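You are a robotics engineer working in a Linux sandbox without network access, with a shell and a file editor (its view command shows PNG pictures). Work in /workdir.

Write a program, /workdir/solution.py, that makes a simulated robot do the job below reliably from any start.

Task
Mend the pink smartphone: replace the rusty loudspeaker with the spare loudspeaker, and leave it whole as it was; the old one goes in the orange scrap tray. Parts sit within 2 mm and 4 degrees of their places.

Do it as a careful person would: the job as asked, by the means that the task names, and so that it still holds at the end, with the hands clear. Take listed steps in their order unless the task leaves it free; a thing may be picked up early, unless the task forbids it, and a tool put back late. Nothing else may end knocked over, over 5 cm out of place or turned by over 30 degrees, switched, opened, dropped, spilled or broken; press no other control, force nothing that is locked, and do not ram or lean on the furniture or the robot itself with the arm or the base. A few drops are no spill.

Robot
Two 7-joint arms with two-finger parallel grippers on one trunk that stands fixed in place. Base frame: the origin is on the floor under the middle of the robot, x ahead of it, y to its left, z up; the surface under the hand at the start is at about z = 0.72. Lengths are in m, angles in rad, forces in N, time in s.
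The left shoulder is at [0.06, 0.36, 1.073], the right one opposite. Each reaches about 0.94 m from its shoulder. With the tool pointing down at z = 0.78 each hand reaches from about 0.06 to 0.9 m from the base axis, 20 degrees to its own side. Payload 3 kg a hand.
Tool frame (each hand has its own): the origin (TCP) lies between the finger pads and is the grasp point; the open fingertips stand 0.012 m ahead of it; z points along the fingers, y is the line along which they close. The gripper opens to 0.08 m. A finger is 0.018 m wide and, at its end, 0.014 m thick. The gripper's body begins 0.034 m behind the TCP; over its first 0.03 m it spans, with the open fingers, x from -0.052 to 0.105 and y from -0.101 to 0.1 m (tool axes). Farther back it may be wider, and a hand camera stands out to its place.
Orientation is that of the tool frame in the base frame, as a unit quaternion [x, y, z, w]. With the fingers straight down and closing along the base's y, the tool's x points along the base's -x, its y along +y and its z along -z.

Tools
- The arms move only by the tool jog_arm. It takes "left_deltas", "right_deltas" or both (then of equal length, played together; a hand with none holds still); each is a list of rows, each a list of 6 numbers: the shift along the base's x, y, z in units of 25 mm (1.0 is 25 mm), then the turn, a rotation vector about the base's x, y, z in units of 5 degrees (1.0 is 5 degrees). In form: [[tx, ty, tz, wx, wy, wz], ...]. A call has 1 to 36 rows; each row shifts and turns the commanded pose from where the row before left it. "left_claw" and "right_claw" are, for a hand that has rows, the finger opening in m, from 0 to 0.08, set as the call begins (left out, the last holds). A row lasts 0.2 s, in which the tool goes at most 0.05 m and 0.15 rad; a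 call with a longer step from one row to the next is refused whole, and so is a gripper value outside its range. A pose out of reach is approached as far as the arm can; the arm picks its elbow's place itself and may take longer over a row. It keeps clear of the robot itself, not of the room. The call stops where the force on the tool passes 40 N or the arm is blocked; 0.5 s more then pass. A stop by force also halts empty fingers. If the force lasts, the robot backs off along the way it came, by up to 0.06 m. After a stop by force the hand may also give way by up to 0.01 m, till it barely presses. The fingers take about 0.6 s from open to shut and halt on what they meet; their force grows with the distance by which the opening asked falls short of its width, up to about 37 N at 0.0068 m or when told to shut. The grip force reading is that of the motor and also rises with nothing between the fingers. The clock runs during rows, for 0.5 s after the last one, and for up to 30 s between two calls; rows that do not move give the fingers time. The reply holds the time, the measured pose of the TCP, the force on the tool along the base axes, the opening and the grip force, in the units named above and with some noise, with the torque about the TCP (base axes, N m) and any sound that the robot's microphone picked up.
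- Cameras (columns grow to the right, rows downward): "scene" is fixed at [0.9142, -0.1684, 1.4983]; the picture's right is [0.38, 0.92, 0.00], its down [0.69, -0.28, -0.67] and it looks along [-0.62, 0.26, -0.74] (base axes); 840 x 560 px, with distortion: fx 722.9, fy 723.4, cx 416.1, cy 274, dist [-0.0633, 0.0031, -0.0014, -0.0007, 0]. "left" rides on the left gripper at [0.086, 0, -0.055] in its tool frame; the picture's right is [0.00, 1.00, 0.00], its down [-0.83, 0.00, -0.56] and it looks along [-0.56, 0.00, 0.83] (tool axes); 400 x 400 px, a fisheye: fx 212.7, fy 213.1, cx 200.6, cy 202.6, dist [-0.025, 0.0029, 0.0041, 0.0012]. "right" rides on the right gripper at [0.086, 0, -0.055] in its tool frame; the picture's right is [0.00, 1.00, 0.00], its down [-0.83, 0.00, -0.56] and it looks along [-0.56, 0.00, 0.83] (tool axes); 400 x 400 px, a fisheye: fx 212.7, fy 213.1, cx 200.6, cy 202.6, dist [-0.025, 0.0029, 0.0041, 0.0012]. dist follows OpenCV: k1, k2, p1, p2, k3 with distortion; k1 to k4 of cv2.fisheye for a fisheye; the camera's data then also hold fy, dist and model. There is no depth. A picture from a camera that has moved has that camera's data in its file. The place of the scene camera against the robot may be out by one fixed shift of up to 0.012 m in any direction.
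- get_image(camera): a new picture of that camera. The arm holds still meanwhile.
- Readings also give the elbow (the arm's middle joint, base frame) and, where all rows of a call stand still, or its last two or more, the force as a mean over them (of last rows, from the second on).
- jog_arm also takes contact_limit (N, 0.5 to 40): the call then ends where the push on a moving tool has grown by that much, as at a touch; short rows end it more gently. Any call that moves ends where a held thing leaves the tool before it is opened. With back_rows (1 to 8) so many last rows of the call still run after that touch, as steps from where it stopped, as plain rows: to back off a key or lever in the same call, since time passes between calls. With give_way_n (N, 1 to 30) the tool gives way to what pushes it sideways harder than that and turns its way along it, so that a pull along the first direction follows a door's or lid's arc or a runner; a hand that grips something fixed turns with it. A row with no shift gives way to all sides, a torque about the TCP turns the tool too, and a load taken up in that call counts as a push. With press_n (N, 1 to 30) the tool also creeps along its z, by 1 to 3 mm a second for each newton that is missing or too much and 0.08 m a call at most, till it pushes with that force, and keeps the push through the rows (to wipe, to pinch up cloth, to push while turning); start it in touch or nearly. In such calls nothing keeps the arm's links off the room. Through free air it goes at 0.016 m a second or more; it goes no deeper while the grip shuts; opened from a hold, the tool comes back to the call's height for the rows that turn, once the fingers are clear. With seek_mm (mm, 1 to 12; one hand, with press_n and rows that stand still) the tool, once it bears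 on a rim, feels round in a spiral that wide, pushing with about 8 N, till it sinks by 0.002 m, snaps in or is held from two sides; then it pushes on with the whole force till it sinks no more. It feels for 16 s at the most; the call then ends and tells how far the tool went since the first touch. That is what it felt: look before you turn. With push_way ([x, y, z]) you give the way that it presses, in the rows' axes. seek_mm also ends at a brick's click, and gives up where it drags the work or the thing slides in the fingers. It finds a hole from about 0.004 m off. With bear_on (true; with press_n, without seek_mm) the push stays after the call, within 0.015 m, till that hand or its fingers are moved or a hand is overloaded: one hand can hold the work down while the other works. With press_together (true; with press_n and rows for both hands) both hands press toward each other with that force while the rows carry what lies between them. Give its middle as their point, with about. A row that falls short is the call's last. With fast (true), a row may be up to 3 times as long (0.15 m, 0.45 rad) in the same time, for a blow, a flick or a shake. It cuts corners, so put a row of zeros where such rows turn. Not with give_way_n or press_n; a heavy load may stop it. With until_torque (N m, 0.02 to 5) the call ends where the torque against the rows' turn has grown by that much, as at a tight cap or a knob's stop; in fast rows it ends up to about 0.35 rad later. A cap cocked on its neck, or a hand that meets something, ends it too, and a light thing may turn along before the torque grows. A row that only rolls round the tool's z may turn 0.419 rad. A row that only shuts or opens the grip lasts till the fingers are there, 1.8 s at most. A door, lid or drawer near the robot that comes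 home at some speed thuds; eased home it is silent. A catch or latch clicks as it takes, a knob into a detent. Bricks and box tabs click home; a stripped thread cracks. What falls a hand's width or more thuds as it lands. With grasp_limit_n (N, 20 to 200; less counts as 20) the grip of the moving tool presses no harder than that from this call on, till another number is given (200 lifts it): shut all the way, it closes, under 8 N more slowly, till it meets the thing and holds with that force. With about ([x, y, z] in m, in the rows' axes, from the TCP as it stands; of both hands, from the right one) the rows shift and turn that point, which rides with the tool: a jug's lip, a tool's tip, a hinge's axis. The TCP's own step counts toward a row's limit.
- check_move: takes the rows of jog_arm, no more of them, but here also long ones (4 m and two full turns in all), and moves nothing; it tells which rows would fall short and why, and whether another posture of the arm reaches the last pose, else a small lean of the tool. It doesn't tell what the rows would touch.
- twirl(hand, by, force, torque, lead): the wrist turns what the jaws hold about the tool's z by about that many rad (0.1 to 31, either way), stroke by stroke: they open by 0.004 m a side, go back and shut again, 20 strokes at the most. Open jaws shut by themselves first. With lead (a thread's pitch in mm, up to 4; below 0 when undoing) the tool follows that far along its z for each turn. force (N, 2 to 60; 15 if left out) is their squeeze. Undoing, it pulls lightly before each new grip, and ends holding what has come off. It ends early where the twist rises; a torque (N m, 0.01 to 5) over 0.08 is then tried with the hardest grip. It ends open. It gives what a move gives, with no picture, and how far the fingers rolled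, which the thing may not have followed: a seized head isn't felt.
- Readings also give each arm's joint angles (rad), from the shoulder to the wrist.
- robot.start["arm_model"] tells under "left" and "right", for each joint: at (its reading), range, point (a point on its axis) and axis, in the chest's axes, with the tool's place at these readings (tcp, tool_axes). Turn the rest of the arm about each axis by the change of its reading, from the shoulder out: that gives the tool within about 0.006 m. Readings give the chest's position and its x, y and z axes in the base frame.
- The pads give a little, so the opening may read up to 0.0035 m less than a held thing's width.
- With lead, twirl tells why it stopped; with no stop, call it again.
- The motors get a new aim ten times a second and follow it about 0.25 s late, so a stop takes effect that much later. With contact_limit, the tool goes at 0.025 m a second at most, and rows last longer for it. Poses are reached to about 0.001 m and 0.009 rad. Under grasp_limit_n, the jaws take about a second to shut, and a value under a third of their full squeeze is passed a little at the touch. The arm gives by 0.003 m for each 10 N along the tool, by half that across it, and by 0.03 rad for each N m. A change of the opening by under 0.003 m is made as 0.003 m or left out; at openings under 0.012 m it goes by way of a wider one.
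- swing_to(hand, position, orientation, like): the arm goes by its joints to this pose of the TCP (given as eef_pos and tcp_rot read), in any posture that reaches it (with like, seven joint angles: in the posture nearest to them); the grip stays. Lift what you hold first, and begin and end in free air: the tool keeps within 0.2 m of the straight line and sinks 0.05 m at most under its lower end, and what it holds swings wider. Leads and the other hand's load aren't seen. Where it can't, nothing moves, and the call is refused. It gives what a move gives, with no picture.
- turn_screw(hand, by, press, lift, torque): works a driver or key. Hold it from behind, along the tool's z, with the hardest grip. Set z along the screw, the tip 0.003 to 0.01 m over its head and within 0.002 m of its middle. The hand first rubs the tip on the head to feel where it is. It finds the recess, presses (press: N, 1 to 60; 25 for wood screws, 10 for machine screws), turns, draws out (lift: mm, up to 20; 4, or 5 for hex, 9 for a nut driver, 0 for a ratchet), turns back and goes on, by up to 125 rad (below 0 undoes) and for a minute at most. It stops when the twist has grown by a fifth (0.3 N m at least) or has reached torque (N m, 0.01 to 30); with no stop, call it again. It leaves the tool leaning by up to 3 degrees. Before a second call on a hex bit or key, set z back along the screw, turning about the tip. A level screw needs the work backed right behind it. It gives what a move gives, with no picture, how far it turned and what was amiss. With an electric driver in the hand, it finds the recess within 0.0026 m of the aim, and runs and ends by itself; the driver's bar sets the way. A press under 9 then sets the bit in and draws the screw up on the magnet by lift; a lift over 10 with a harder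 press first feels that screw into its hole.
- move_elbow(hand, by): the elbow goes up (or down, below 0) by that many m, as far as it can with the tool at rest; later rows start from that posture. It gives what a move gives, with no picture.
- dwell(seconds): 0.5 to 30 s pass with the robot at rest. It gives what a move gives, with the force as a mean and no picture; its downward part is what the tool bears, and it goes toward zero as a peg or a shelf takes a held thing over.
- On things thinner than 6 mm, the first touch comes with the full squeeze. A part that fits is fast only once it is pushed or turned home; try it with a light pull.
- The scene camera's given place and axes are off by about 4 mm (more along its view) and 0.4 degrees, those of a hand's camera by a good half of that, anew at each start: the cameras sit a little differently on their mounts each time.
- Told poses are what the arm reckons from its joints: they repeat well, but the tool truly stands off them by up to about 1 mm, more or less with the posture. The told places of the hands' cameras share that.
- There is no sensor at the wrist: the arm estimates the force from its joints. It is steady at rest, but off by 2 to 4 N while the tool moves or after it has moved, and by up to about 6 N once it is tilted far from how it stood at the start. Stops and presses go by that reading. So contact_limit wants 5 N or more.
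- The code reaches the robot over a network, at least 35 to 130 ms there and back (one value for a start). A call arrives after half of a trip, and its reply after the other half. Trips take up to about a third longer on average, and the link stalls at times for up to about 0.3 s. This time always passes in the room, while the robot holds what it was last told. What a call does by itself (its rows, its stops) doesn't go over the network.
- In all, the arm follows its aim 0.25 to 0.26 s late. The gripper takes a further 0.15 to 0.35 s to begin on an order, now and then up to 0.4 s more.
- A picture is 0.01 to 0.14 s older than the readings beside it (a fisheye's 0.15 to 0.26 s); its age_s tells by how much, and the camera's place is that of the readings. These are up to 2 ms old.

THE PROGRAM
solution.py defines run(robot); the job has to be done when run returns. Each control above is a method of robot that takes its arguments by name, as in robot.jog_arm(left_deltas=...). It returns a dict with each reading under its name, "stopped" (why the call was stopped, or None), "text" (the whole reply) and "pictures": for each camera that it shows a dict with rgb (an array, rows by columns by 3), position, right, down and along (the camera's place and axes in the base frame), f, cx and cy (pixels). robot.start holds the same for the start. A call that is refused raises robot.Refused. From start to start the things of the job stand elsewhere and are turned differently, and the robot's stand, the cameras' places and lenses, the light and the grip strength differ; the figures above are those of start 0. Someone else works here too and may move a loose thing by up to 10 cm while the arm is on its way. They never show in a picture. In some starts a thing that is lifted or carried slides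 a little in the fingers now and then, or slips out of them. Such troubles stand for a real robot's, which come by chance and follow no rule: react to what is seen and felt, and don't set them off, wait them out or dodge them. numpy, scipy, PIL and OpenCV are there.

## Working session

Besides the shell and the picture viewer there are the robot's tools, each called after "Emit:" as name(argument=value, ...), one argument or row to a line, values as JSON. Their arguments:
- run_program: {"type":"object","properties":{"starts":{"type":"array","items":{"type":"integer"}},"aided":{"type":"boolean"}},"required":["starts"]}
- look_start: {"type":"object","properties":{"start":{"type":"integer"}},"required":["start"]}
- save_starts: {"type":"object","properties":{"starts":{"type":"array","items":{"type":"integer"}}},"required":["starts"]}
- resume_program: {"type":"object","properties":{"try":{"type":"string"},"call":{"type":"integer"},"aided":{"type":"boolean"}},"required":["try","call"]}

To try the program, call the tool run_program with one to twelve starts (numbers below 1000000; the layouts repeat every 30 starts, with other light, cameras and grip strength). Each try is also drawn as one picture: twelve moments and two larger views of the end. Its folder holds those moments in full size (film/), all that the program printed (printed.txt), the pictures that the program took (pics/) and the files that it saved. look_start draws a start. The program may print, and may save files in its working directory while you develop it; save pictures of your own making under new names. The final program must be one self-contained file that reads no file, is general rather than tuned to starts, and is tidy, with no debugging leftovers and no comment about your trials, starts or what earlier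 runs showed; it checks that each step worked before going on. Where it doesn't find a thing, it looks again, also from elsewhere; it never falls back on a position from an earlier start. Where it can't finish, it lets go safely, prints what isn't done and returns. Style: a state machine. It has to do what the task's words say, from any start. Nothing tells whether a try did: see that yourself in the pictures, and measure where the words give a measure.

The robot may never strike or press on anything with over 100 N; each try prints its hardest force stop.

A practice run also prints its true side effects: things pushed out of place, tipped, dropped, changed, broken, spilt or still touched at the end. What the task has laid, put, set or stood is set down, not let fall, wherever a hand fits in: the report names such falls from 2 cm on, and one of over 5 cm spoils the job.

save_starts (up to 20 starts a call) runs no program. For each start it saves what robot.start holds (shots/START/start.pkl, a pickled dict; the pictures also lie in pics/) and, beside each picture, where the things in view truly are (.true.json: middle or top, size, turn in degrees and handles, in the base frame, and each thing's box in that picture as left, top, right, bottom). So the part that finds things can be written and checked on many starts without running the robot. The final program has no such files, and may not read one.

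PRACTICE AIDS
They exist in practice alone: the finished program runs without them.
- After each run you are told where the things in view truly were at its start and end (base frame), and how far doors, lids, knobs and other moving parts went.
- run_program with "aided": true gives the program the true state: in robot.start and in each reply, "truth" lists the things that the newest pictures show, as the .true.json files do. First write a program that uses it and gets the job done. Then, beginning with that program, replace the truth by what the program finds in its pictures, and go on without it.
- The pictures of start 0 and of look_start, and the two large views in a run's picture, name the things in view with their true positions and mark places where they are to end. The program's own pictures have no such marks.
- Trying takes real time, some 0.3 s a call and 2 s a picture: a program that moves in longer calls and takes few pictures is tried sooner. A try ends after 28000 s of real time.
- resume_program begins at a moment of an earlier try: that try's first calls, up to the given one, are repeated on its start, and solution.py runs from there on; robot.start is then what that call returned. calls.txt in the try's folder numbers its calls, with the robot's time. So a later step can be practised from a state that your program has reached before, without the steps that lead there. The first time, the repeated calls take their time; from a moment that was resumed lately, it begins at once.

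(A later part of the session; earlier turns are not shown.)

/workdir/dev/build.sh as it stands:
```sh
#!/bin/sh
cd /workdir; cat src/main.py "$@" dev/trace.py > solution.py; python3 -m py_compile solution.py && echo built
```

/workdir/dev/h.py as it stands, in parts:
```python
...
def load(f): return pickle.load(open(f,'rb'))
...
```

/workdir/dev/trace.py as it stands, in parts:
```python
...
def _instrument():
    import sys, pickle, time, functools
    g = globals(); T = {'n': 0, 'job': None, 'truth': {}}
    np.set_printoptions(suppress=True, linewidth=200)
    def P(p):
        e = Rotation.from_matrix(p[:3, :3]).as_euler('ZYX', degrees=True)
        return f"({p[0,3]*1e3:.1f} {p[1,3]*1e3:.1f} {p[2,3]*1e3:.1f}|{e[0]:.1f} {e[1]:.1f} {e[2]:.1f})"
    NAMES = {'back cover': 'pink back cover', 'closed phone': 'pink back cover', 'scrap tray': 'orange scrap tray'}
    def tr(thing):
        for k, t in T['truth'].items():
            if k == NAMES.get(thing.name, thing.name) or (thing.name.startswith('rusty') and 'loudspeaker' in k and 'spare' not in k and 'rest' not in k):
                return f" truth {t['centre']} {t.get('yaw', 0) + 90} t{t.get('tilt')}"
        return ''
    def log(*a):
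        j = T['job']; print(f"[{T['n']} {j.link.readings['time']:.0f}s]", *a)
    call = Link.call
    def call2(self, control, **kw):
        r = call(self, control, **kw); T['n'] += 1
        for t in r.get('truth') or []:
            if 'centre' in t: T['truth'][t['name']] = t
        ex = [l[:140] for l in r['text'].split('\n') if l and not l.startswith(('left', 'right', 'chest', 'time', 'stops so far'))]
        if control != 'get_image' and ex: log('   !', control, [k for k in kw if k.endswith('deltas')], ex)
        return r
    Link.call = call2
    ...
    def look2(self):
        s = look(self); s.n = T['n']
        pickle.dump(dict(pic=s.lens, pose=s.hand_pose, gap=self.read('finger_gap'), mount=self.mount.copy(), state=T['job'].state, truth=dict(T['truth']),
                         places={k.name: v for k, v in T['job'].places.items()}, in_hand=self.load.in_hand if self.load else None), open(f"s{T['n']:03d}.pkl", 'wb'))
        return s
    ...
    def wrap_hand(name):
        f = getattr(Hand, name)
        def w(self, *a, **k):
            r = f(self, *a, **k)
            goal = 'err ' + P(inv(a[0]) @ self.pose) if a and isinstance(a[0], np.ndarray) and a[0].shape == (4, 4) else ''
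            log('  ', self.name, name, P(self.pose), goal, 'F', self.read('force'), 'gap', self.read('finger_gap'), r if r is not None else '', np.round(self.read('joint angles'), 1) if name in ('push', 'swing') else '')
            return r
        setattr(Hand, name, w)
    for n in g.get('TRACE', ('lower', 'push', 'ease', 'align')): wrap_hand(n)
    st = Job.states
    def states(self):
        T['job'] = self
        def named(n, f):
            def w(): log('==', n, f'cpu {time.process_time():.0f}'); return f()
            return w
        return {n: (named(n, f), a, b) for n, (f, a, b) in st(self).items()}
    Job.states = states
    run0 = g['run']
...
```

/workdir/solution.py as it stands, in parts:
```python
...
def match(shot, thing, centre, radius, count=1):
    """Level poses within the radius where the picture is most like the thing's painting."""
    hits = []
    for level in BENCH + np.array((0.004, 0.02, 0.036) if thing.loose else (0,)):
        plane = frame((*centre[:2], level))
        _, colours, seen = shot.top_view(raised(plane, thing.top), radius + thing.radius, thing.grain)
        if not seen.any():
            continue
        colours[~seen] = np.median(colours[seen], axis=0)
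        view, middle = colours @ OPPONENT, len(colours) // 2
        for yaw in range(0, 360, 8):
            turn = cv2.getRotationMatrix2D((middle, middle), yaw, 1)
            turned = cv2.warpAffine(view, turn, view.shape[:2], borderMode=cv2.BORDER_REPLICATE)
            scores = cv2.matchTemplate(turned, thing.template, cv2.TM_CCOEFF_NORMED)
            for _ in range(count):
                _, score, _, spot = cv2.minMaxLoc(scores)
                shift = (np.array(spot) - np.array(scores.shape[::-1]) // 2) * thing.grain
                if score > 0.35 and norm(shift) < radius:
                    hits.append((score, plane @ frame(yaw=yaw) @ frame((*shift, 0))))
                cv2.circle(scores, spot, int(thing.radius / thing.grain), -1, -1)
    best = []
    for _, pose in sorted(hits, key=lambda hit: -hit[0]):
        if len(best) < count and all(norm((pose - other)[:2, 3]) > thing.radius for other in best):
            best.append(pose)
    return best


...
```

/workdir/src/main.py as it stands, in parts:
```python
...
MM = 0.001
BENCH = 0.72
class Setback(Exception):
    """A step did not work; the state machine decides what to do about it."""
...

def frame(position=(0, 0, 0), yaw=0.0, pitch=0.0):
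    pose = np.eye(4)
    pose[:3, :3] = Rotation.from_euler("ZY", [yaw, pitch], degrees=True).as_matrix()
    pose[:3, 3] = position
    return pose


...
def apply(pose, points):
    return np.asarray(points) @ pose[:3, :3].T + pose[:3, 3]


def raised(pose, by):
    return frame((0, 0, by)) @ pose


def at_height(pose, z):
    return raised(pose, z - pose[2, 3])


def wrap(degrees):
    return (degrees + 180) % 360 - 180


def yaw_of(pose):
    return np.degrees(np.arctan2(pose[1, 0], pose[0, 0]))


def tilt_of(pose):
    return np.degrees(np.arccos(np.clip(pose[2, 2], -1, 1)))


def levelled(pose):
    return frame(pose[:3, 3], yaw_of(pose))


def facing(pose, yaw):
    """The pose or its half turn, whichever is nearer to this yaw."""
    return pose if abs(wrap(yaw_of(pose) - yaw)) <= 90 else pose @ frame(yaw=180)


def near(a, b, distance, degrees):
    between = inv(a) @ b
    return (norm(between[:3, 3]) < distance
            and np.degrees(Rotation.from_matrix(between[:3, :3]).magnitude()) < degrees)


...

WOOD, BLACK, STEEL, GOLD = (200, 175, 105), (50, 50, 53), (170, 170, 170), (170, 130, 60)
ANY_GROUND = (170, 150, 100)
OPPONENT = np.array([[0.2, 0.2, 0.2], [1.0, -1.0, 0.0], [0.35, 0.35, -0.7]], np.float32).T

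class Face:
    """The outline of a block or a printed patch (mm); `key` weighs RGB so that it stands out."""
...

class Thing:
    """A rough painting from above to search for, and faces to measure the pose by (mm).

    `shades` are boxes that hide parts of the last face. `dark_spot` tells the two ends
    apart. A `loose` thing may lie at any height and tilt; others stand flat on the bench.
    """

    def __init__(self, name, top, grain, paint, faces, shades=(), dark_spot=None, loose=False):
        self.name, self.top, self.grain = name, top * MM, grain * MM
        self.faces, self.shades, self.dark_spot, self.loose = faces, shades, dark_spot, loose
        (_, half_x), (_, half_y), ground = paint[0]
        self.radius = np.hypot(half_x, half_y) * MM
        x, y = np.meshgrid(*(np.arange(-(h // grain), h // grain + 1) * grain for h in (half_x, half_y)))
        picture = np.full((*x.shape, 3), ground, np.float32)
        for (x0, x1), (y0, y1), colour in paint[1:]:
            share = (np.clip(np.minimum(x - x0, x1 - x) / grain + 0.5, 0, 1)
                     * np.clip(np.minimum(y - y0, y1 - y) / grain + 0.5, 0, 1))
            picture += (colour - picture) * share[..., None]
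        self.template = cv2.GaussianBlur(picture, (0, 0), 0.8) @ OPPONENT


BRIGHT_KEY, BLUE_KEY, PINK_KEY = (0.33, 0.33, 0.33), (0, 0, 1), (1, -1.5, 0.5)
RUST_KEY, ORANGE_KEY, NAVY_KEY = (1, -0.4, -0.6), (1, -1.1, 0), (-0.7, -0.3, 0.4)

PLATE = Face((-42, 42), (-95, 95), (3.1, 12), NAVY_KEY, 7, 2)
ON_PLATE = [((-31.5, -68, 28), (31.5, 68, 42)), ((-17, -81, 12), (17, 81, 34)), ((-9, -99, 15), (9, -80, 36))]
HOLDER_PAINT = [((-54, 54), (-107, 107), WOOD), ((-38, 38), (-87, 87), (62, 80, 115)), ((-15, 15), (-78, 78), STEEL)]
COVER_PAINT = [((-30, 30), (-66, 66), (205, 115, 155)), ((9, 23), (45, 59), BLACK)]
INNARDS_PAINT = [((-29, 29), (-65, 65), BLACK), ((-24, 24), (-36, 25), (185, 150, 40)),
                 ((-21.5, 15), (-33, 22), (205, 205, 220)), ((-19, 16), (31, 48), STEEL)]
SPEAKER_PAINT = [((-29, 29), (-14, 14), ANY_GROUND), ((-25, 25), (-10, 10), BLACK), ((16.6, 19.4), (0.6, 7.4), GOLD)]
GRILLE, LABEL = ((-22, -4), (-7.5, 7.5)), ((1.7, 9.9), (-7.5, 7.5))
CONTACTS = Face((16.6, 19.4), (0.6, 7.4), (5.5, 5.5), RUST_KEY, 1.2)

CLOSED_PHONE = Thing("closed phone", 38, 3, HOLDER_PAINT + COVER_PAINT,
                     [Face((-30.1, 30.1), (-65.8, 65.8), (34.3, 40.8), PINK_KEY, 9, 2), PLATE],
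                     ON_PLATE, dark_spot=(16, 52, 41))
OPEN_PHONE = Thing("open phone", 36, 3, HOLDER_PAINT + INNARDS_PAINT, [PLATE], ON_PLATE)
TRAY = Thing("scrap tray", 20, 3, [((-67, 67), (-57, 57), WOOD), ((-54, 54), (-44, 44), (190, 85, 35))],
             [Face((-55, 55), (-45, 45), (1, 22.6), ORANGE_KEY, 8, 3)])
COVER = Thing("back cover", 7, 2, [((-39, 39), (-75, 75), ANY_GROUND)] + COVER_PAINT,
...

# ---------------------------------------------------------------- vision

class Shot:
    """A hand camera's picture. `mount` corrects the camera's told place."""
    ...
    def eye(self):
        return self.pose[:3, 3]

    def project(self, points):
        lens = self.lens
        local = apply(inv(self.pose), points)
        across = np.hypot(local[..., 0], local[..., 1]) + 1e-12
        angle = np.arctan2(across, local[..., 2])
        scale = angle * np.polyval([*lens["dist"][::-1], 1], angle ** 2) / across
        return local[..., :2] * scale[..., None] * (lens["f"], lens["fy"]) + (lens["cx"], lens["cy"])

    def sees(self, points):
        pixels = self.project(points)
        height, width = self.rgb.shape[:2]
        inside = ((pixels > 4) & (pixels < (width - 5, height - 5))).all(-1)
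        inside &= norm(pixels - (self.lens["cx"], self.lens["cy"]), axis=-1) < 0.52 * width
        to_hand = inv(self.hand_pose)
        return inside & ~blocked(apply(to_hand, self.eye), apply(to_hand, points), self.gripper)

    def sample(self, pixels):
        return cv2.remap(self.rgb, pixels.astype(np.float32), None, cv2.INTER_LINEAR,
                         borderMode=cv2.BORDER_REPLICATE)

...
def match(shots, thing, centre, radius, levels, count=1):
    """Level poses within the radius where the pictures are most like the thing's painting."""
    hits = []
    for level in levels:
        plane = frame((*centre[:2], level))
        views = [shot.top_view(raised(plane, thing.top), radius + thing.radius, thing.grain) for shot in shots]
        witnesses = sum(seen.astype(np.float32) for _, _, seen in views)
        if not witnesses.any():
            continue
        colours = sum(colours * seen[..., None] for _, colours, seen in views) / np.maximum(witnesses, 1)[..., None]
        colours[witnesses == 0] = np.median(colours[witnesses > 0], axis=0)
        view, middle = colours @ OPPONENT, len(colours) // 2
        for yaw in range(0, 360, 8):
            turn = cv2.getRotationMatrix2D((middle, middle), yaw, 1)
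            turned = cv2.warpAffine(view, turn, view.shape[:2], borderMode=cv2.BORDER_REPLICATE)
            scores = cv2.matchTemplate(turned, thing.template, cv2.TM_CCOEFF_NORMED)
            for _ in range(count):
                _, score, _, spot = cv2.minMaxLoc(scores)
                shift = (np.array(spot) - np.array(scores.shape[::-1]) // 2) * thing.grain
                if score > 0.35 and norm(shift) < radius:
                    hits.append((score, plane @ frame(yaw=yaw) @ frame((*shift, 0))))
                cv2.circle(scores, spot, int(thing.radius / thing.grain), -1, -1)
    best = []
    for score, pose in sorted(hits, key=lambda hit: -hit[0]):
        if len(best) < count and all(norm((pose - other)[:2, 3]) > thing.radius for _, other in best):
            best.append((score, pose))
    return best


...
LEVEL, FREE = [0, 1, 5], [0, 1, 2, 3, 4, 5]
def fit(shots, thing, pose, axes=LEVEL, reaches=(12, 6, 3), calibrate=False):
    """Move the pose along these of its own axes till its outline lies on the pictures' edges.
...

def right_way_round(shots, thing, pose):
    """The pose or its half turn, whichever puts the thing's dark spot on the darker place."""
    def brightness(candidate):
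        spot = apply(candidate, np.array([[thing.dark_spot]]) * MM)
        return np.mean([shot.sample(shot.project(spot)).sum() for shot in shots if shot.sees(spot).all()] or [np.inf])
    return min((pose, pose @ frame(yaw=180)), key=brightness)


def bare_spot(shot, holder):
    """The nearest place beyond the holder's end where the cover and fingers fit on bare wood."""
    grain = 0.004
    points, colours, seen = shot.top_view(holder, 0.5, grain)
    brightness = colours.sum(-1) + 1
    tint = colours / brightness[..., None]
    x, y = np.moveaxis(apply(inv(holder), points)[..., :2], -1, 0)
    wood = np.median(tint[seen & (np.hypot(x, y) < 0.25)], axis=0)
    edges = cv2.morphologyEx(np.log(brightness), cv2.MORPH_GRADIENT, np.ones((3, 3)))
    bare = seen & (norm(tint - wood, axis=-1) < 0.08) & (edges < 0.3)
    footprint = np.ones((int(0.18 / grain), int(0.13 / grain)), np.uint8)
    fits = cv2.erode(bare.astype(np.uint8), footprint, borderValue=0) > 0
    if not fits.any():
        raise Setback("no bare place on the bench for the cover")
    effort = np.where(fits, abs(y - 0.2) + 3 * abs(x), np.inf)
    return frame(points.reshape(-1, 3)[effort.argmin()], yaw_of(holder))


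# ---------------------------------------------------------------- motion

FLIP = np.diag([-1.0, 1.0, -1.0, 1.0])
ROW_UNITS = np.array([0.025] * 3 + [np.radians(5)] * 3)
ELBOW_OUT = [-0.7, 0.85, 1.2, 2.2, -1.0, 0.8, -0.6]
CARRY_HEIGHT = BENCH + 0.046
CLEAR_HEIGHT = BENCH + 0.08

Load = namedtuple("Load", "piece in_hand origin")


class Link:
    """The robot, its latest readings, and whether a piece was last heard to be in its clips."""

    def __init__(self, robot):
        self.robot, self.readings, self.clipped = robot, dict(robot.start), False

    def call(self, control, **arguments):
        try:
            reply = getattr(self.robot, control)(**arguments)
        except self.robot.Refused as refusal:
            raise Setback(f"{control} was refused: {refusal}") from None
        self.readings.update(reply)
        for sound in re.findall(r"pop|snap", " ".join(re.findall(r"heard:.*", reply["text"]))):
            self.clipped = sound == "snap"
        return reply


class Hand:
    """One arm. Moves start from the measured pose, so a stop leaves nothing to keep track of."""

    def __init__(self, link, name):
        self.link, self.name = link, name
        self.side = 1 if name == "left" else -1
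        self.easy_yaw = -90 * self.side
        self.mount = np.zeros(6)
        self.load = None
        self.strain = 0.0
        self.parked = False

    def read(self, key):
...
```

```bash
cd /workdir; python3 - <<'E'
s=open('src/main.py').read()
def rep(a,b,cnt=1):
    global s
    assert a in s, a
    s=s.replace(a,b,cnt)
# ---- things
a=s.index('class Thing:'); b=s.index('# ---------------------------------------------------------------- vision')
s=s[:a]+'''class Thing:
    """A rough painting from above to search for, and faces to measure the pose by (mm).

    `likeness` is the least match with the painting that is worth a closer look. `shades` are
    boxes that hide parts of the last face, `dark_spot` tells the two ends apart and `blue_spot`
    tells the thing from its like. A loose thing may lie at any height and tilt; `roll_noise`
    (degrees) is how poorly its tilt about x can be told. Other things stand flat on the bench.
    """

    def __init__(self, name, top, grain, paint, likeness, faces,
                 shades=(), dark_spot=None, blue_spot=None, roll_noise=None):
        self.name, self.top, self.grain, self.likeness = name, top * MM, grain * MM, likeness
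        self.faces, self.shades, self.dark_spot, self.blue_spot = faces, shades, dark_spot, blue_spot
        self.roll_noise, self.loose = roll_noise, roll_noise is not None
        (_, half_x), (_, half_y), ground = paint[0]
        self.radius = np.hypot(half_x, half_y) * MM
        x, y = np.meshgrid(*(np.arange(-(h // grain), h // grain + 1) * grain for h in (half_x, half_y)))
        picture = np.full((*x.shape, 3), ground, np.float32)
        for (x0, x1), (y0, y1), colour in paint[1:]:
            share = (np.clip(np.minimum(x - x0, x1 - x) / grain + 0.5, 0, 1)
                     * np.clip(np.minimum(y - y0, y1 - y) / grain + 0.5, 0, 1))
            picture += (colour - picture) * share[..., None]
        self.template = cv2.GaussianBlur(picture, (0, 0), 0.8) @ OPPONENT


BRIGHT_KEY, BLUE_KEY, PINK_KEY = (0.33, 0.33, 0.33), (0, 0, 1), (1, -1.5, 0.5)
RUST_KEY, ORANGE_KEY, NAVY_KEY = (1, -0.4, -0.6), (1, -1.1, 0), (-0.7, -0.3, 0.4)

PLATE = Face((-42, 42), (-95, 95), (3.1, 12), NAVY_KEY, 7, 2)
ON_PLATE = [((-31.5, -68, 28), (31.5, 68, 42)), ((-17, -81, 12), (17, 81, 34)), ((-9, -99, 15), (9, -80, 36))]
HOLDER_PAINT = [((-54, 54), (-107, 107), WOOD), ((-38, 38), (-87, 87), NAVY), ((-15, 15), (-78, 78), STEEL)]
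COVER_PAINT = [((-30, 30), (-66, 66), PINK), ((9, 23), (45, 59), BLACK)]
INNARDS_PAINT = [((-29, 29), (-65, 65), BLACK), ((-24, 24), (-36, 25), GOLD),
                 ((-21.5, 15), (-33, 22), WHITE), ((-19, 16), (31, 48), STEEL)]
GRILLE, LABEL, CONTACTS = ((-22, -4), (-7.5, 7.5)), ((1.7, 9.9), (-7.5, 7.5)), ((16.6, 19.4), (0.6, 7.4))
SPEAKER_PAINT = [((-25, 25), (-10, 10), DULL), ((-25, 25), (-10, 10), BLACK), (*CONTACTS, GOLD)]
PRINT = (5.5, 5.5)

CLOSED_PHONE = Thing("phone", 38, 3, HOLDER_PAINT + COVER_PAINT, 0.42,
                     [Face((-30.1, 30.1), (-65.8, 65.8), (34.3, 40.8), PINK_KEY, 9, 2), PLATE],
                     ON_PLATE, dark_spot=(16, 52, 41))
OPEN_PHONE = Thing("phone", 36, 3, HOLDER_PAINT + INNARDS_PAINT, 0.42, [PLATE], ON_PLATE)
TRAY = Thing("scrap tray", 20, 3, [((-67, 67), (-57, 57), WOOD), ((-54, 54), (-44, 44), ORANGE)], 0.42,
             [Face((-55, 55), (-45, 45), (1, 22.6), ORANGE_KEY, 8, 3)])
COVER = Thing("back cover", 7, 2, [((-39, 39), (-75, 75), DULL)] + COVER_PAINT, 0.45,
              [Face((-30.1, 30.1), (-65.8, 65.8), (0.3, 6.8), PINK_KEY, 9, 2)], dark_spot=(16, 52, 7), roll_noise=2)
SPARE = Thing("spare loudspeaker", 5.5, 1.25, SPEAKER_PAINT + [(*GRILLE, GREY), (*LABEL, BLUE)], 0.66,
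              [Face(*GRILLE, PRINT, BRIGHT_KEY), Face(*LABEL, PRINT, BLUE_KEY), Face(*CONTACTS, PRINT, RUST_KEY, 1.2)],
              blue_spot=(5.8, 0, 5.5), roll_noise=9)
RUSTY = Thing("rusty loudspeaker", 5.5, 1.25, SPEAKER_PAINT + [(*GRILLE, RUST), ((-17, -9), (-3, 3), BROWN)], 0.66,
              [Face(*GRILLE, PRINT, RUST_KEY), Face(*CONTACTS, PRINT, RUST_KEY, 1.2)], roll_noise=9)

# How a piece of the phone is handled. It is gripped across its x, which is `width` long.
# `seat` is its pose in the holder and `end` the end of the holder's y from which it is worked.
# `brace` is where the other hand steadies the holder; the hands lean apart to clear each other.
Handling = namedtuple("Handling", "width length seat end lean brace")
SPEAKER_HANDLING = Handling(0.050, 0.020, frame((0, -0.050, 0.034)), -1, 0, frame((0, 0.042, 0.0285), -90, -20))
HANDLING = {SPARE: SPEAKER_HANDLING, RUSTY: SPEAKER_HANDLING,
            COVER: Handling(0.060, 0.132, frame((0, 0, 0.034)), 1, -20, frame((0, -0.068, 0.0285), 90, -20))}


'''+s[b:]
rep('''WOOD, BLACK, STEEL, GOLD = (200, 175, 105), (50, 50, 53), (170, 170, 170), (170, 130, 60)
ANY_GROUND = (170, 150, 100)
''','''BLACK, GREY, STEEL, WHITE = (50, 50, 53), (130, 130, 132), (170, 170, 170), (205, 205, 220)
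WOOD, DULL, GOLD, BROWN = (200, 175, 105), (170, 150, 100), (175, 140, 50), (80, 60, 53)
PINK, ORANGE, RUST, BLUE, NAVY = (205, 115, 155), (190, 85, 35), (160, 90, 55), (80, 140, 215), (62, 80, 115)
''')
rep("if score > 0.35 and","if score > thing.likeness and")
rep('''    for score, pose in sorted(hits, key=lambda hit: -hit[0]):
        if len(best) < count and all(norm((pose - other)[:2, 3]) > thing.radius for _, other in best):
            best.append((score, pose))''','''    for _, pose in sorted(hits, key=lambda hit: -hit[0]):
        if len(best) < count and all(norm((pose - other)[:2, 3]) > thing.radius for other in best):
            best.append(pose)''')
a=s.index('def right_way_round'); b=s.index('def bare_spot')
s=s[:a]+'''def colour_at(shots, pose, spot):
    """The mean colour round a point of a thing; white where no picture shows it."""
    patch = apply(pose, (np.array([[(x, y, 0) for x in (-2, 0, 2)] for y in (-4, -2, 0, 2, 4)]) + spot) * MM)
    colours = [shot.sample(shot.project(patch)).mean((0, 1)) for shot in shots if shot.sees(patch).all()]
    return np.mean(colours or [(255, 255, 255)], axis=0)


def right_way_round(shots, thing, pose):
    """The pose or its half turn, whichever puts the thing's dark spot on the darker place."""
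    return min((pose, pose @ frame(yaw=180)), key=lambda trial: colour_at(shots, trial, thing.dark_spot).sum())


def fit_loose(shots, thing, pose):
    """Fit a thing that may lie tilted; a tilt too small to tell counts as none."""
    pose, _ = fit(shots, thing, pose, FREE)
    yaw, pitch, roll = angles_of(pose)
    tilted = {3: abs(roll) > thing.roll_noise, 4: abs(pitch) > 2.5}
    pose = frame(pose[:3, 3], yaw, pitch * tilted[4], roll * tilted[3])
    pose, quality = fit(shots, thing, pose, [axis for axis in FREE if tilted.get(axis, True)], (3,))
    return at_height(pose, max(pose[2, 3], BENCH)), quality


def locate(shots, thing, guess):
    """The thing's pose in close pictures of the place of a guess, or None if it is not there."""
    levels = BENCH + (np.arange(0.002, 0.045, 0.008) if thing.loose else np.zeros(1))
    for start in match(shots, thing, guess[:2, 3], thing.radius + 0.04, levels, 2) + [guess]:
        pose, quality = (fit_loose if thing.loose else fit)(shots, thing, start)
        if thing.blue_spot:
            red, green, blue = colour_at(shots, pose, thing.blue_spot)
            quality *= blue - red > 0.09 * (red + green + blue)
        if quality > 0.65:
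            return right_way_round(shots, thing, pose) if thing.dark_spot else pose
    return None


'''+s[b:]
rep('''def frame(position=(0, 0, 0), yaw=0.0, pitch=0.0):
    pose = np.eye(4)
    pose[:3, :3] = Rotation.from_euler("ZY", [yaw, pitch], degrees=True).as_matrix()''','''def frame(position=(0, 0, 0), yaw=0.0, pitch=0.0, roll=0.0):
    pose = np.eye(4)
    pose[:3, :3] = Rotation.from_euler("ZYX", [yaw, pitch, roll], degrees=True).as_matrix()''')
rep('''def yaw_of(pose):
    return np.degrees(np.arctan2(pose[1, 0], pose[0, 0]))


def tilt_of(pose):
    return np.degrees(np.arccos(np.clip(pose[2, 2], -1, 1)))
''','''def angles_of(pose):
    """Yaw, pitch and roll in degrees."""
    return Rotation.from_matrix(pose[:3, :3]).as_euler("ZYX", degrees=True)


def yaw_of(pose):
    return angles_of(pose)[0]
''')
a=s.index('# ---------------------------------------------------------------- motion')
s=s[:a]+'''# ---------------------------------------------------------------- motion

FLIP = np.diag([-1.0, 1.0, -1.0, 1.0])
ROW_UNITS = np.array([0.025] * 3 + [np.radians(5)] * 3)
ELBOW_OUT = [-0.7, 0.85, 1.2, 2.2, -1.0, 0.8, -0.6]
GRIP_HEIGHT = 0.0145            # of the TCP over the underside of a piece
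CARRY_HEIGHT = BENCH + 0.046    # of a carried piece: just over the phone
CLEAR_HEIGHT = BENCH + 0.08     # of the TCP when the hand is out of the work's way

Load = namedtuple("Load", "piece in_hand origin")


class World:
    """The robot's latest readings, where things were last known, and what sits in its clips."""

    def __init__(self, robot):
        self.robot, self.readings = robot, dict(robot.start)
        self.places = {}
        self.clipped = {COVER, RUSTY}
        self.at_work_on = None

    def call(self, control, **arguments):
        try:
            reply = getattr(self.robot, control)(**arguments)
        except self.robot.Refused as refusal:
            raise Setback(f"{control} was refused: {refusal}") from None
        self.readings.update(reply)
        for sound in re.findall(r"pop|snap", " ".join(re.findall(r"heard:.*", reply["text"]))):
            (self.clipped.add if sound == "snap" else self.clipped.discard)(self.at_work_on)
        return reply


class Hand:
    """One arm. Moves start from the measured pose, so a stop leaves nothing to keep track of."""

    def __init__(self, world, name):
        self.world, self.name = world, name
        self.side = 1 if name == "left" else -1
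        self.easy_yaw = -90 * self.side
        self.mount = np.zeros(6)
        self.load = None
        self.strain = 0.0
        self.parked = False

    def read(self, key):
        return self.world.readings[f"{self.name}_{key}"]

    @property
    def pose(self):
        pose = frame(self.read("eef_pos"))
        pose[:3, :3] = Rotation.from_quat(self.read("tcp_rot")).as_matrix()
        return pose @ FLIP

    @property
    def height(self):
        return self.read("eef_pos")[2]

    def grips(self, piece):
        return abs(self.read("finger_gap") - HANDLING[piece].width) < 0.004 and self.read("gripper_force") > 8

    def angles(self, pose):
        """Yaw, pitch and roll, with the yaw taken within the wrist's range."""
        yaw, pitch, roll = angles_of(pose)
        return np.array([wrap(yaw + 60 * self.side) - 60 * self.side, pitch, roll])

    def jog(self, rows, **options):
        """Play rows of shifts (m) and turns (rad). False if the arm was stopped."""
        rows, stopped = (np.array(rows) / ROW_UNITS).tolist(), None
        while rows and not stopped:
            stopped = self.world.call("jog_arm", **{f"{self.name}_deltas": rows[:36]}, **options)["stopped"]
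            rows = rows[36:]
        if self.load:
            piece = self.load.piece
            self.world.places[piece.name] = self.pose @ self.load.in_hand
            if not self.grips(piece):
                self.load = None
                raise Setback(f"the {piece.name} slipped out of the fingers")
        return not stopped

    def rise(self, by):
        count = int(abs(by) / 0.004) + 1
        return self.jog([[0, 0, by / count, 0, 0, 0]] * count)

    def move(self, goal, stride=0.04, rest=0, **options):
        """Go straight to a pose, at most `stride` a row. False if the arm was stopped."""
        shift = (goal - self.pose)[:3, 3]
        start, end = self.angles(self.pose), self.angles(goal)
        count = int(max(norm(shift) / stride, abs(end - start).sum() / 8)) + 1
        turns = Rotation.from_euler("ZYX", np.linspace(start, end, count + 1), degrees=True)
        rows = np.hstack([np.tile(shift / count, (count, 1)), (turns[1:] * turns[:-1].inv()).as_rotvec()])
        return self.jog(np.vstack([rows, np.zeros((rest, 6))]), **options)

    def travel(self, goal, stride=0.04):
        """Go to a pose in free air, rising first and sinking last, and come to rest there."""
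        top = max(self.height, goal[2, 3])
        for waypoint in (at_height(self.pose, top), at_height(goal, top)):
            if not near(self.pose, waypoint, 0.006, 3) and not near(goal, waypoint, 0.006, 3):
                if not self.move(waypoint, stride):
                    raise Setback(f"the {self.name} arm was stopped on its way")
        if not (self.move(goal, stride, rest=2) and near(self.pose, goal, 0.008, 4)):
            raise Setback(f"the {self.name} hand did not get to its place")

    def align(self, goal):
        """Go to a pose close by and take out what the arm falls short."""
        self.travel(goal, 0.01)
        for _ in range(2):
            if not near(self.pose, goal, 0.0005, 0.3):
                self.move(goal, rest=1)

    def lower(self, goal):
        """Go straight down to a pose's height, gently. Gives how far above it a touch came."""
        if not self.move(at_height(self.pose, goal[2, 3]), 0.004, rest=1, contact_limit=12):
            self.rise(0.001)
        return self.height - goal[2, 3]

    def push(self, force, depth, until=lambda: False):
        """Push down in small steps to a force, or till `until` holds. False if nothing was met."""
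        free, aim, floor = self.read("force")[2], self.height, self.height - depth
        while self.read("force")[2] - free < force and self.height > floor and not until():
            aim -= 0.0015
            if not self.rise(-0.0015):
                aim = self.height
                break
        self.strain = self.height - aim
        return self.height > floor

    def pull(self, until):
        """Pull up in small steps till `until` holds, or the work itself begins to lift."""
        start = aim = self.height
        while not until() and self.height < start + 0.008 and aim < start + 0.026:
            aim += 0.002
            if not self.rise(0.002):
                return
        self.strain = 0.0 if until() else start - aim

    def ease(self):
        """Take the force off after a push or a pull."""
        strain, self.strain = self.strain, 0.0
        if abs(strain) > 0.001:
            self.rise(strain - 0.0005)

    def set_fingers(self, opening):
        self.jog(np.zeros((6, 6)), **{f"{self.name}_claw": opening})

    def lift_to(self, z):
        if self.height < z - 0.005:
            self.move(at_height(self.pose, z), 0.02)

    def back_out(self):
        """Open and leave backwards from under what the other hand holds."""
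        self.rise(0.004)
        self.set_fingers(0.08)
        for back, up in ((0.03, 0.02), (0.1, 0.1)):
            self.move(frame(-back * levelled(self.pose)[:3, 0] + (0, 0, up)) @ self.pose, back / 3)

    def swing(self, goal):
        self.lift_to(BENCH + 0.18)
        tool = goal @ FLIP
        reply = self.world.call("swing_to", hand=self.name, position=tool[:3, 3].tolist(), like=ELBOW_OUT,
                                orientation=Rotation.from_matrix(tool[:3, :3]).as_quat().tolist())
        if reply["stopped"]:
            raise Setback(f"the {self.name} arm was stopped in a swing")

    def stand_by(self, place):
        """Wait above and beside a place, with the elbow out of the other arm's way."""
        self.parked = False
        self.swing(frame((place[0], place[1] + 0.24 * self.side, BENCH + 0.2), self.easy_yaw))

    def park(self):
        if not self.parked:
            self.swing(frame((0.42, 0.5 * self.side, BENCH + 0.28), self.easy_yaw))
            self.parked = True

    def look(self):
        picture = self.world.call("get_image", camera=self.name)["pictures"][self.name]
        return Shot(picture, self.pose, self.read("finger_gap"), self.mount)

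    def look_from(self, pose):
        self.travel(pose)
        return self.look()

    def holding_at(self, pose):
        """The hand's pose that puts what it holds at this pose."""
        if not self.load:
            raise Setback(f"the {self.name} hand is empty")
        return pose @ inv(self.load.in_hand)

    def carry_over(self, pose):
        """Bring what is held to just above a pose, no higher than need be."""
        goal = self.holding_at(pose)
        height = max(CARRY_HEIGHT, self.load.origin[2, 3] + 0.012, pose[2, 3] + 0.012)
        self.travel(raised(goal, height - pose[2, 3]), 0.02)

    def release(self):
        """Open just wide enough and go straight up."""
        piece, self.load = self.load.piece, None
        self.set_fingers(HANDLING[piece].width + 0.009)
        self.lift_to(CLEAR_HEIGHT)

    def set_down(self, pose):
        self.carry_over(pose)
        self.lower(self.holding_at(pose))
        self.release()


# ---------------------------------------------------------------- the job

class Job:
    def __init__(self, robot):
        self.world = World(robot)
        self.places = self.world.places
        self.hands = [Hand(self.world, "right"), Hand(self.world, "left")]
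        self.spot = None
        self.state = next(iter(STATES))
        self.visits = Counter()

    def run(self):
        try:
            while self.state and self.visits[self.state] < MOST_VISITS:
                action, thing, after_success, after_setback = STATES[self.state]
                self.visits[self.state] += 1
                self.world.at_work_on = thing
                try:
                    action(self, thing)
                    self.state = after_success
                except Setback as setback:
                    print(f"{self.state}: {setback}")
                    self.let_go()
                    self.state = after_setback
        finally:
            if self.state:
                print(f"Not done: '{self.state}' and the steps after it.")
                self.let_go()
                self.clear_hands()
            else:
                print("Done: the spare is in, the cover is on and the rusty loudspeaker lies in the tray.")

    def let_go(self):
        """Take the force off, put back what is held and lift the hands from the work."""
        for hand in sorted(self.hands, key=lambda hand: hand.load is None):
            try:
                hand.ease()
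                if hand.load and hand.load.piece in self.world.clipped:
                    hand.release()
                elif hand.load:
                    hand.set_down(hand.load.origin)
            except Setback as setback:
                print(f"letting go: {setback}")
                if hand.load:
                    hand.lower(at_height(hand.pose, BENCH + GRIP_HEIGHT))
                    hand.release()
            hand.lift_to(CLEAR_HEIGHT)

    # ------------------------------------------------------------ which hand

    @property
    def phone(self):
        return CLOSED_PHONE if COVER in self.world.clipped else OPEN_PHONE

    @property
    def holder(self):
        return self.places[self.phone.name]

    def hand_for(self, piece):
        """The hand on the side of the phone's end from which this piece is worked."""
        return self.hands[int(HANDLING[piece].end * self.holder[1, 1] > 0)]

    def other(self, hand):
        return self.hands[hand is self.hands[0]]

    def bring(self, hand):
        """Have this hand, and only this one, over the work."""
        self.other(hand).park()
        if hand.parked:
            hand.stand_by(self.holder[:2, 3])
        return hand

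    # ------------------------------------------------------------ finding things

    def guesses(self, hand, thing):
        """Where the thing may be: its last place, around there, then anywhere on the bench."""
        vantages = [((x, y * hand.side), 0.25, 0.3) for x, y in VANTAGES]
        if thing.name in self.places:
            yield self.places[thing.name]
            vantages.insert(0, (self.places[thing.name][:2, 3], 0.15, 0.17))
        for place, height, radius in vantages:
            shot = hand.look_from(frame((*place, BENCH + height), 0, 10))
            yield from match([shot], thing, place, radius, [BENCH + 0.015 * thing.loose], 2)

    def measure(self, hand, thing, guess):
        """The thing's pose from two close looks at a guess, or None if it is not there."""
        above = at_height(levelled(guess), max(CLEAR_HEIGHT, guess[2, 3] + thing.top + 0.06))
        view = facing(above @ frame(yaw=90), hand.easy_yaw)
        try:
            shots = [hand.look_from(view @ frame((ahead, 0, 0))) for ahead in (0.07, 0.0)]
        except Setback as setback:
            print(f"looking for the {thing.name}: {setback}")
            return None
        return locate(shots, thing, guess)

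    def find(self, hand, thing):
        if not hand.load and hand.read("finger_gap") < 0.075:
            hand.lift_to(CLEAR_HEIGHT)
            hand.set_fingers(0.08)
        for guess in self.guesses(hand, thing):
            pose = self.measure(hand, thing, guess)
            if pose is not None and not near(facing(pose, yaw_of(guess)), guess, 0.04, 30):
                pose = self.measure(hand, thing, pose)
            if pose is not None:
                if not (thing.loose or thing.dark_spot) and thing.name in self.places:
                    pose = facing(pose, yaw_of(self.places[thing.name]))
                self.places[thing.name] = pose
                return pose
        raise Setback(f"the {thing.name} is nowhere to be seen")

    def confirm(self, hand, thing, pose):
        """The pose, refined on a last look before the hand comes down on it."""
        seen, quality = fit([hand.look()], thing, pose, reaches=(8, 4, 3))
        if quality < 0.45 or not near(seen, pose, 0.005, 6):
            raise Setback(f"the {thing.name} is no longer where it was")
        return seen

    # ------------------------------------------------------------ taking hold

    def take(self, hand, piece, pose, lean=0, along=0.0):
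        """Come down on a piece, `along` its y from its middle, and close the fingers on it."""
        handling = HANDLING[piece]

        def grip_on(pose):
            grip = pose @ frame((0, along, 0), -90 * handling.end)
            if abs(hand.angles(grip)[0] - hand.easy_yaw) > 150:
                grip = grip @ frame(yaw=180)
            yaw, _, roll = angles_of(grip)
            return frame(grip[:3, 3], yaw, 0, np.clip(roll, -20, 20)) @ frame((lean / 10000, 0, GRIP_HEIGHT), 0, lean)

        hand.travel(raised(grip_on(pose), 0.025))
        pose = self.confirm(hand, piece, pose)
        hand.set_fingers(handling.width + 0.012)
        hand.align(raised(grip_on(pose), 0.01))
        if hand.lower(grip_on(pose)) > 0.004:
            raise Setback(f"something is in the fingers' way at the {piece.name}")
        hand.set_fingers(0.0)
        if not hand.grips(piece):
            hand.set_fingers(handling.width + 0.012)
            raise Setback(f"the fingers missed the {piece.name}")
        in_hand = inv(grip_on(pose)) @ pose
        in_hand[[0, 2], 3] = (inv(hand.pose) @ pose)[[0, 2], 3]
        hand.load = Load(piece, in_hand, pose)

    def steady_holder(self, hand, brace):
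        """Bear on the holder's plate with open fingers, one on each side of the phone."""
        hand.travel(at_height(self.find(hand, self.phone) @ brace, CLEAR_HEIGHT))
        self.confirm(hand, self.phone, self.holder)
        hand.set_fingers(0.068)
        hand.align(raised(self.holder @ brace, 0.02))
        if hand.lower(raised(self.holder @ brace, 0.002)) > 0.002:
            raise Setback("something is in the way on the holder")
        if not hand.push(min(12 + 6 * self.visits[self.state], 30), 0.006):
            raise Setback("the holder is not under the fingers")

    # ------------------------------------------------------------ the states' actions

    def find_phone(self, phone):
        """A first, rough pose: the camera is not calibrated yet."""
        hand = self.hands[0]
        self.hands[1].park()
        hand.parked = False
        for guess in self.guesses(hand, phone):
            shot = hand.look_from(frame((*guess[:2, 3], BENCH + 0.13)))
            for start in match([shot], phone, guess[:2, 3], 0.05, [BENCH]):
                pose, quality = fit([shot], phone, start, FREE)
                if quality > 0.6:
                    self.places[phone.name] = at_height(levelled(pose), BENCH)
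                    return
        raise Setback("the phone is nowhere to be seen")

    def calibrate(self, phone):
        """Fit each camera's mount to views of the phone with the wrist turned three ways."""
        for hand in self.hands:
            self.bring(hand)
            views = [frame((*self.holder[:2, 3], BENCH + 0.11), hand.easy_yaw * turn) for turn in (-0.8, 0, 1)]
            views.append(views[-1] @ frame((0.09, 0, -0.02)))
            shots = [hand.look_from(view) for view in views]
            pose, quality = fit(shots, phone, self.holder, reaches=(14, 10, 6, 3, 3), calibrate=True)
            if quality < 0.85:
                hand.mount[:] = 0
                raise Setback(f"the {hand.name} camera's views of the phone do not agree")
            self.places[phone.name] = right_way_round(shots, phone, pose)

    def find_room(self, cover):
        hand = self.bring(self.hand_for(cover))
        beyond = apply(self.holder, (0, 0.15 + 0.04 * self.visits[self.state], 0.27))
        self.spot = bare_spot(hand.look_from(frame(beyond, 0, 10)), self.holder)

    def unclip(self, piece):
        """Pull a piece straight up out of its clips while the other hand steadies the holder."""
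        if piece not in self.world.clipped:
            return
        handling, hand = HANDLING[piece], self.hand_for(piece)
        helper = self.other(hand)
        for each in sorted(self.hands, key=lambda each: each.parked):
            each.stand_by(self.holder[:2, 3])
        self.steady_holder(helper, handling.brace)
        self.take(hand, piece, self.holder @ handling.seat, handling.lean)
        hand.pull(lambda: piece not in self.world.clipped)
        if piece in self.world.clipped:
            raise Setback(f"the {piece.name} did not come out of its clips")
        hand.carry_over(hand.load.origin)
        helper.ease()
        helper.back_out()
        helper.park()

    def lay_down(self, cover):
        self.hand_for(cover).set_down(self.spot)

    def check_laid(self, cover):
        pose = self.find(self.bring(self.hand_for(cover)), cover)
        if not near(pose, at_height(levelled(pose), BENCH), 0.003, 2):
            raise Setback("the cover does not lie flat on the bench")

    def find_tray(self, tray):
        self.find(self.bring(self.hand_for(COVER)), tray)

    def scrap(self, speaker):
        hand = self.hand_for(speaker)
        for _ in range(3):
            held = angles_of(hand.pose)[0] - 90
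            floor = raised(facing(self.places[TRAY.name], held), 0.004)
            hand.carry_over(floor)
            try:
                self.confirm(hand, TRAY, self.places[TRAY.name])
            except Setback:
                self.find(hand, TRAY)
            else:
                hand.set_down(floor)
                return
        raise Setback("the tray does not stay in one place")

    def check_scrapped(self, speaker):
        hand = self.bring(self.hand_for(speaker))
        pose, tray = self.find(hand, speaker), self.find(hand, TRAY)
        if (abs((inv(tray) @ pose)[:3, 3]) > (0.045, 0.035, 0.012)).any():
            raise Setback(f"the {speaker.name} is not in the tray")

    def measure_holder(self, piece):
        self.find(self.bring(self.hand_for(piece)), self.phone)

    def fetch(self, piece):
        """Pick up a loose piece wherever it lies, taking it elsewhere along if the fingers found no room."""
        if piece in self.world.clipped:
            raise Setback(f"the {piece.name} sits in its clips")
        hand = self.bring(self.hand_for(piece))
        pose = self.find(hand, piece)
        self.take(hand, piece, pose)

    def bring_to_seat(self, piece):
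        self.hand_for(piece).carry_over(self.holder @ HANDLING[piece].seat)

    def line_up(self, piece):
        """From over the seat, see that the holder is where it was."""
        self.places[self.phone.name] = self.confirm(self.hand_for(piece), self.phone, self.holder)

    def insert(self, piece):
        """See how the piece lies in the fingers, and push it into its seat."""
        hand = self.hand_for(piece)
        axes = FREE if piece is COVER else [1]
        held, quality = fit([hand.look()], piece, hand.pose @ hand.load.in_hand, axes, (10, 5, 3))
        if quality < 0.5:
            raise Setback(f"the {piece.name} has slid in the fingers")
        hand.load = hand.load._replace(in_hand=inv(hand.pose) @ held)
        hand.align(hand.holding_at(raised(self.holder @ HANDLING[piece].seat, 0.005)))
        hand.push(30, 0.008, lambda: piece in self.world.clipped)
        hand.ease()
        hand.release()

    def press_home(self, piece):
        """Unless a piece has snapped in, see that it lies on its seat and press it with the fingertips."""
        def home():
            return piece in self.world.clipped

        if home():
            return
        hand = self.hand_for(piece)
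        pose, seat = self.find(hand, piece), self.holder @ HANDLING[piece].seat
        if not near(pose, raised(seat, 0.001), 0.004, 4):
            raise Setback(f"the {piece.name} does not lie on its seat")
        hand.set_fingers(0.0)
        for along in (0, 0.003, -0.003):
            tips = facing(levelled(pose) @ frame((0, along, 0), 90), hand.easy_yaw)
            hand.align(at_height(tips, seat[2, 3] + piece.top + 0.018))
            hand.push(34, 0.008, home)
            hand.ease()
            hand.rise(0.008)
            if home():
                return
        raise Setback(f"the {piece.name} did not snap in")

    def inspect(self, piece):
        hand = self.bring(self.hand_for(piece))
        seat = self.find(hand, self.phone) @ HANDLING[piece].seat
        if not near(self.find(hand, piece), seat, 0.004, 5):
            raise Setback(f"the {piece.name} is not seen in its seat")

    def clear_hands(self, _=None):
        for hand in sorted(self.hands, key=lambda hand: -hand.height):
            hand.park()


VANTAGES = [(0.49, 0.12), (0.49, -0.12), (0.38, 0.25), (0.6, 0.25), (0.38, -0.05), (0.62, -0.05)]
MOST_VISITS = 8

# state: (action, its thing, the next state, the state after a setback)
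STATES = {
    "find the phone": (Job.find_phone, CLOSED_PHONE, "calibrate", "find the phone"),
    "calibrate": (Job.calibrate, CLOSED_PHONE, "find room", "find the phone"),
    "find room": (Job.find_room, COVER, "unclip the cover", "find room"),

    "unclip the cover": (Job.unclip, COVER, "lay the cover down", "unclip the cover"),
    "lay the cover down": (Job.lay_down, COVER, "check the laid cover", "check the laid cover"),
    "check the laid cover": (Job.check_laid, COVER, "find the tray", "regain the cover"),
    "regain the cover": (Job.fetch, COVER, "lay the cover down", "unclip the cover"),

    "find the tray": (Job.find_tray, TRAY, "unclip the rusty one", "find the tray"),
    "unclip the rusty one": (Job.unclip, RUSTY, "scrap the rusty one", "unclip the rusty one"),
    "scrap the rusty one": (Job.scrap, RUSTY, "check the tray", "check the tray"),
    "check the tray": (Job.check_scrapped, RUSTY, "measure for the spare", "regain the rusty one"),
    "regain the rusty one": (Job.fetch, RUSTY, "scrap the rusty one", "unclip the rusty one"),

    "measure for the spare": (Job.measure_holder, SPARE, "fetch the spare", "measure for the spare"),
    "fetch the spare": (Job.fetch, SPARE, "bring the spare", "press the spare"),
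    "bring the spare": (Job.bring_to_seat, SPARE, "line the spare up", "fetch the spare"),
    "line the spare up": (Job.line_up, SPARE, "insert the spare", "measure for the spare"),
    "insert the spare": (Job.insert, SPARE, "press the spare", "press the spare"),
    "press the spare": (Job.press_home, SPARE, "inspect the spare", "fetch the spare"),
    "inspect the spare": (Job.inspect, SPARE, "measure for the cover", "inspect the spare"),

    "measure for the cover": (Job.measure_holder, COVER, "fetch the cover", "measure for the cover"),
    "fetch the cover": (Job.fetch, COVER, "bring the cover", "press the cover"),
    "bring the cover": (Job.bring_to_seat, COVER, "line the cover up", "fetch the cover"),
    "line the cover up": (Job.line_up, COVER, "insert the cover", "measure for the cover"),
    "insert the cover": (Job.insert, COVER, "press the cover", "press the cover"),
    "press the cover": (Job.press_home, COVER, "inspect the cover", "fetch the cover"),
    "inspect the cover": (Job.inspect, COVER, "clear the hands", "inspect the cover"),

    "clear the hands": (Job.clear_hands, None, None, "clear the hands"),
}


def run(robot):
    Job(robot).run()
'''
open('src/main.py','w').write(s)
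t=open('dev/trace.py').read()
t=t.replace("j.link.readings","j.world.readings").replace("Link.call","World.call").replace("{k.name: v for k, v in T['job'].places.items()}","dict(T['job'].places)").replace("'closed phone'","'phone'")
a=t.index("    st = Job.states"); b=t.index("    run0 =")
t=t[:a]+'''    init = Job.__init__
    def init2(self, robot): init(self, robot); T['job'] = self
    Job.__init__ = init2
    def named(n, f):
        def w(job, thing): log('==', n, f'cpu {time.process_time():.0f}'); return f(job, thing)
        return w
    for n, (f, *rest) in list(STATES.items()): STATES[n] = (named(n, f), *rest)
'''+t[b:]
t=t.replace("('lower', 'push', 'ease', 'align')","('lower', 'push', 'align')")
open('dev/trace.py','w').write(t)
E
dev/build.sh; python3 -c "import solution"
```

```text
built
```

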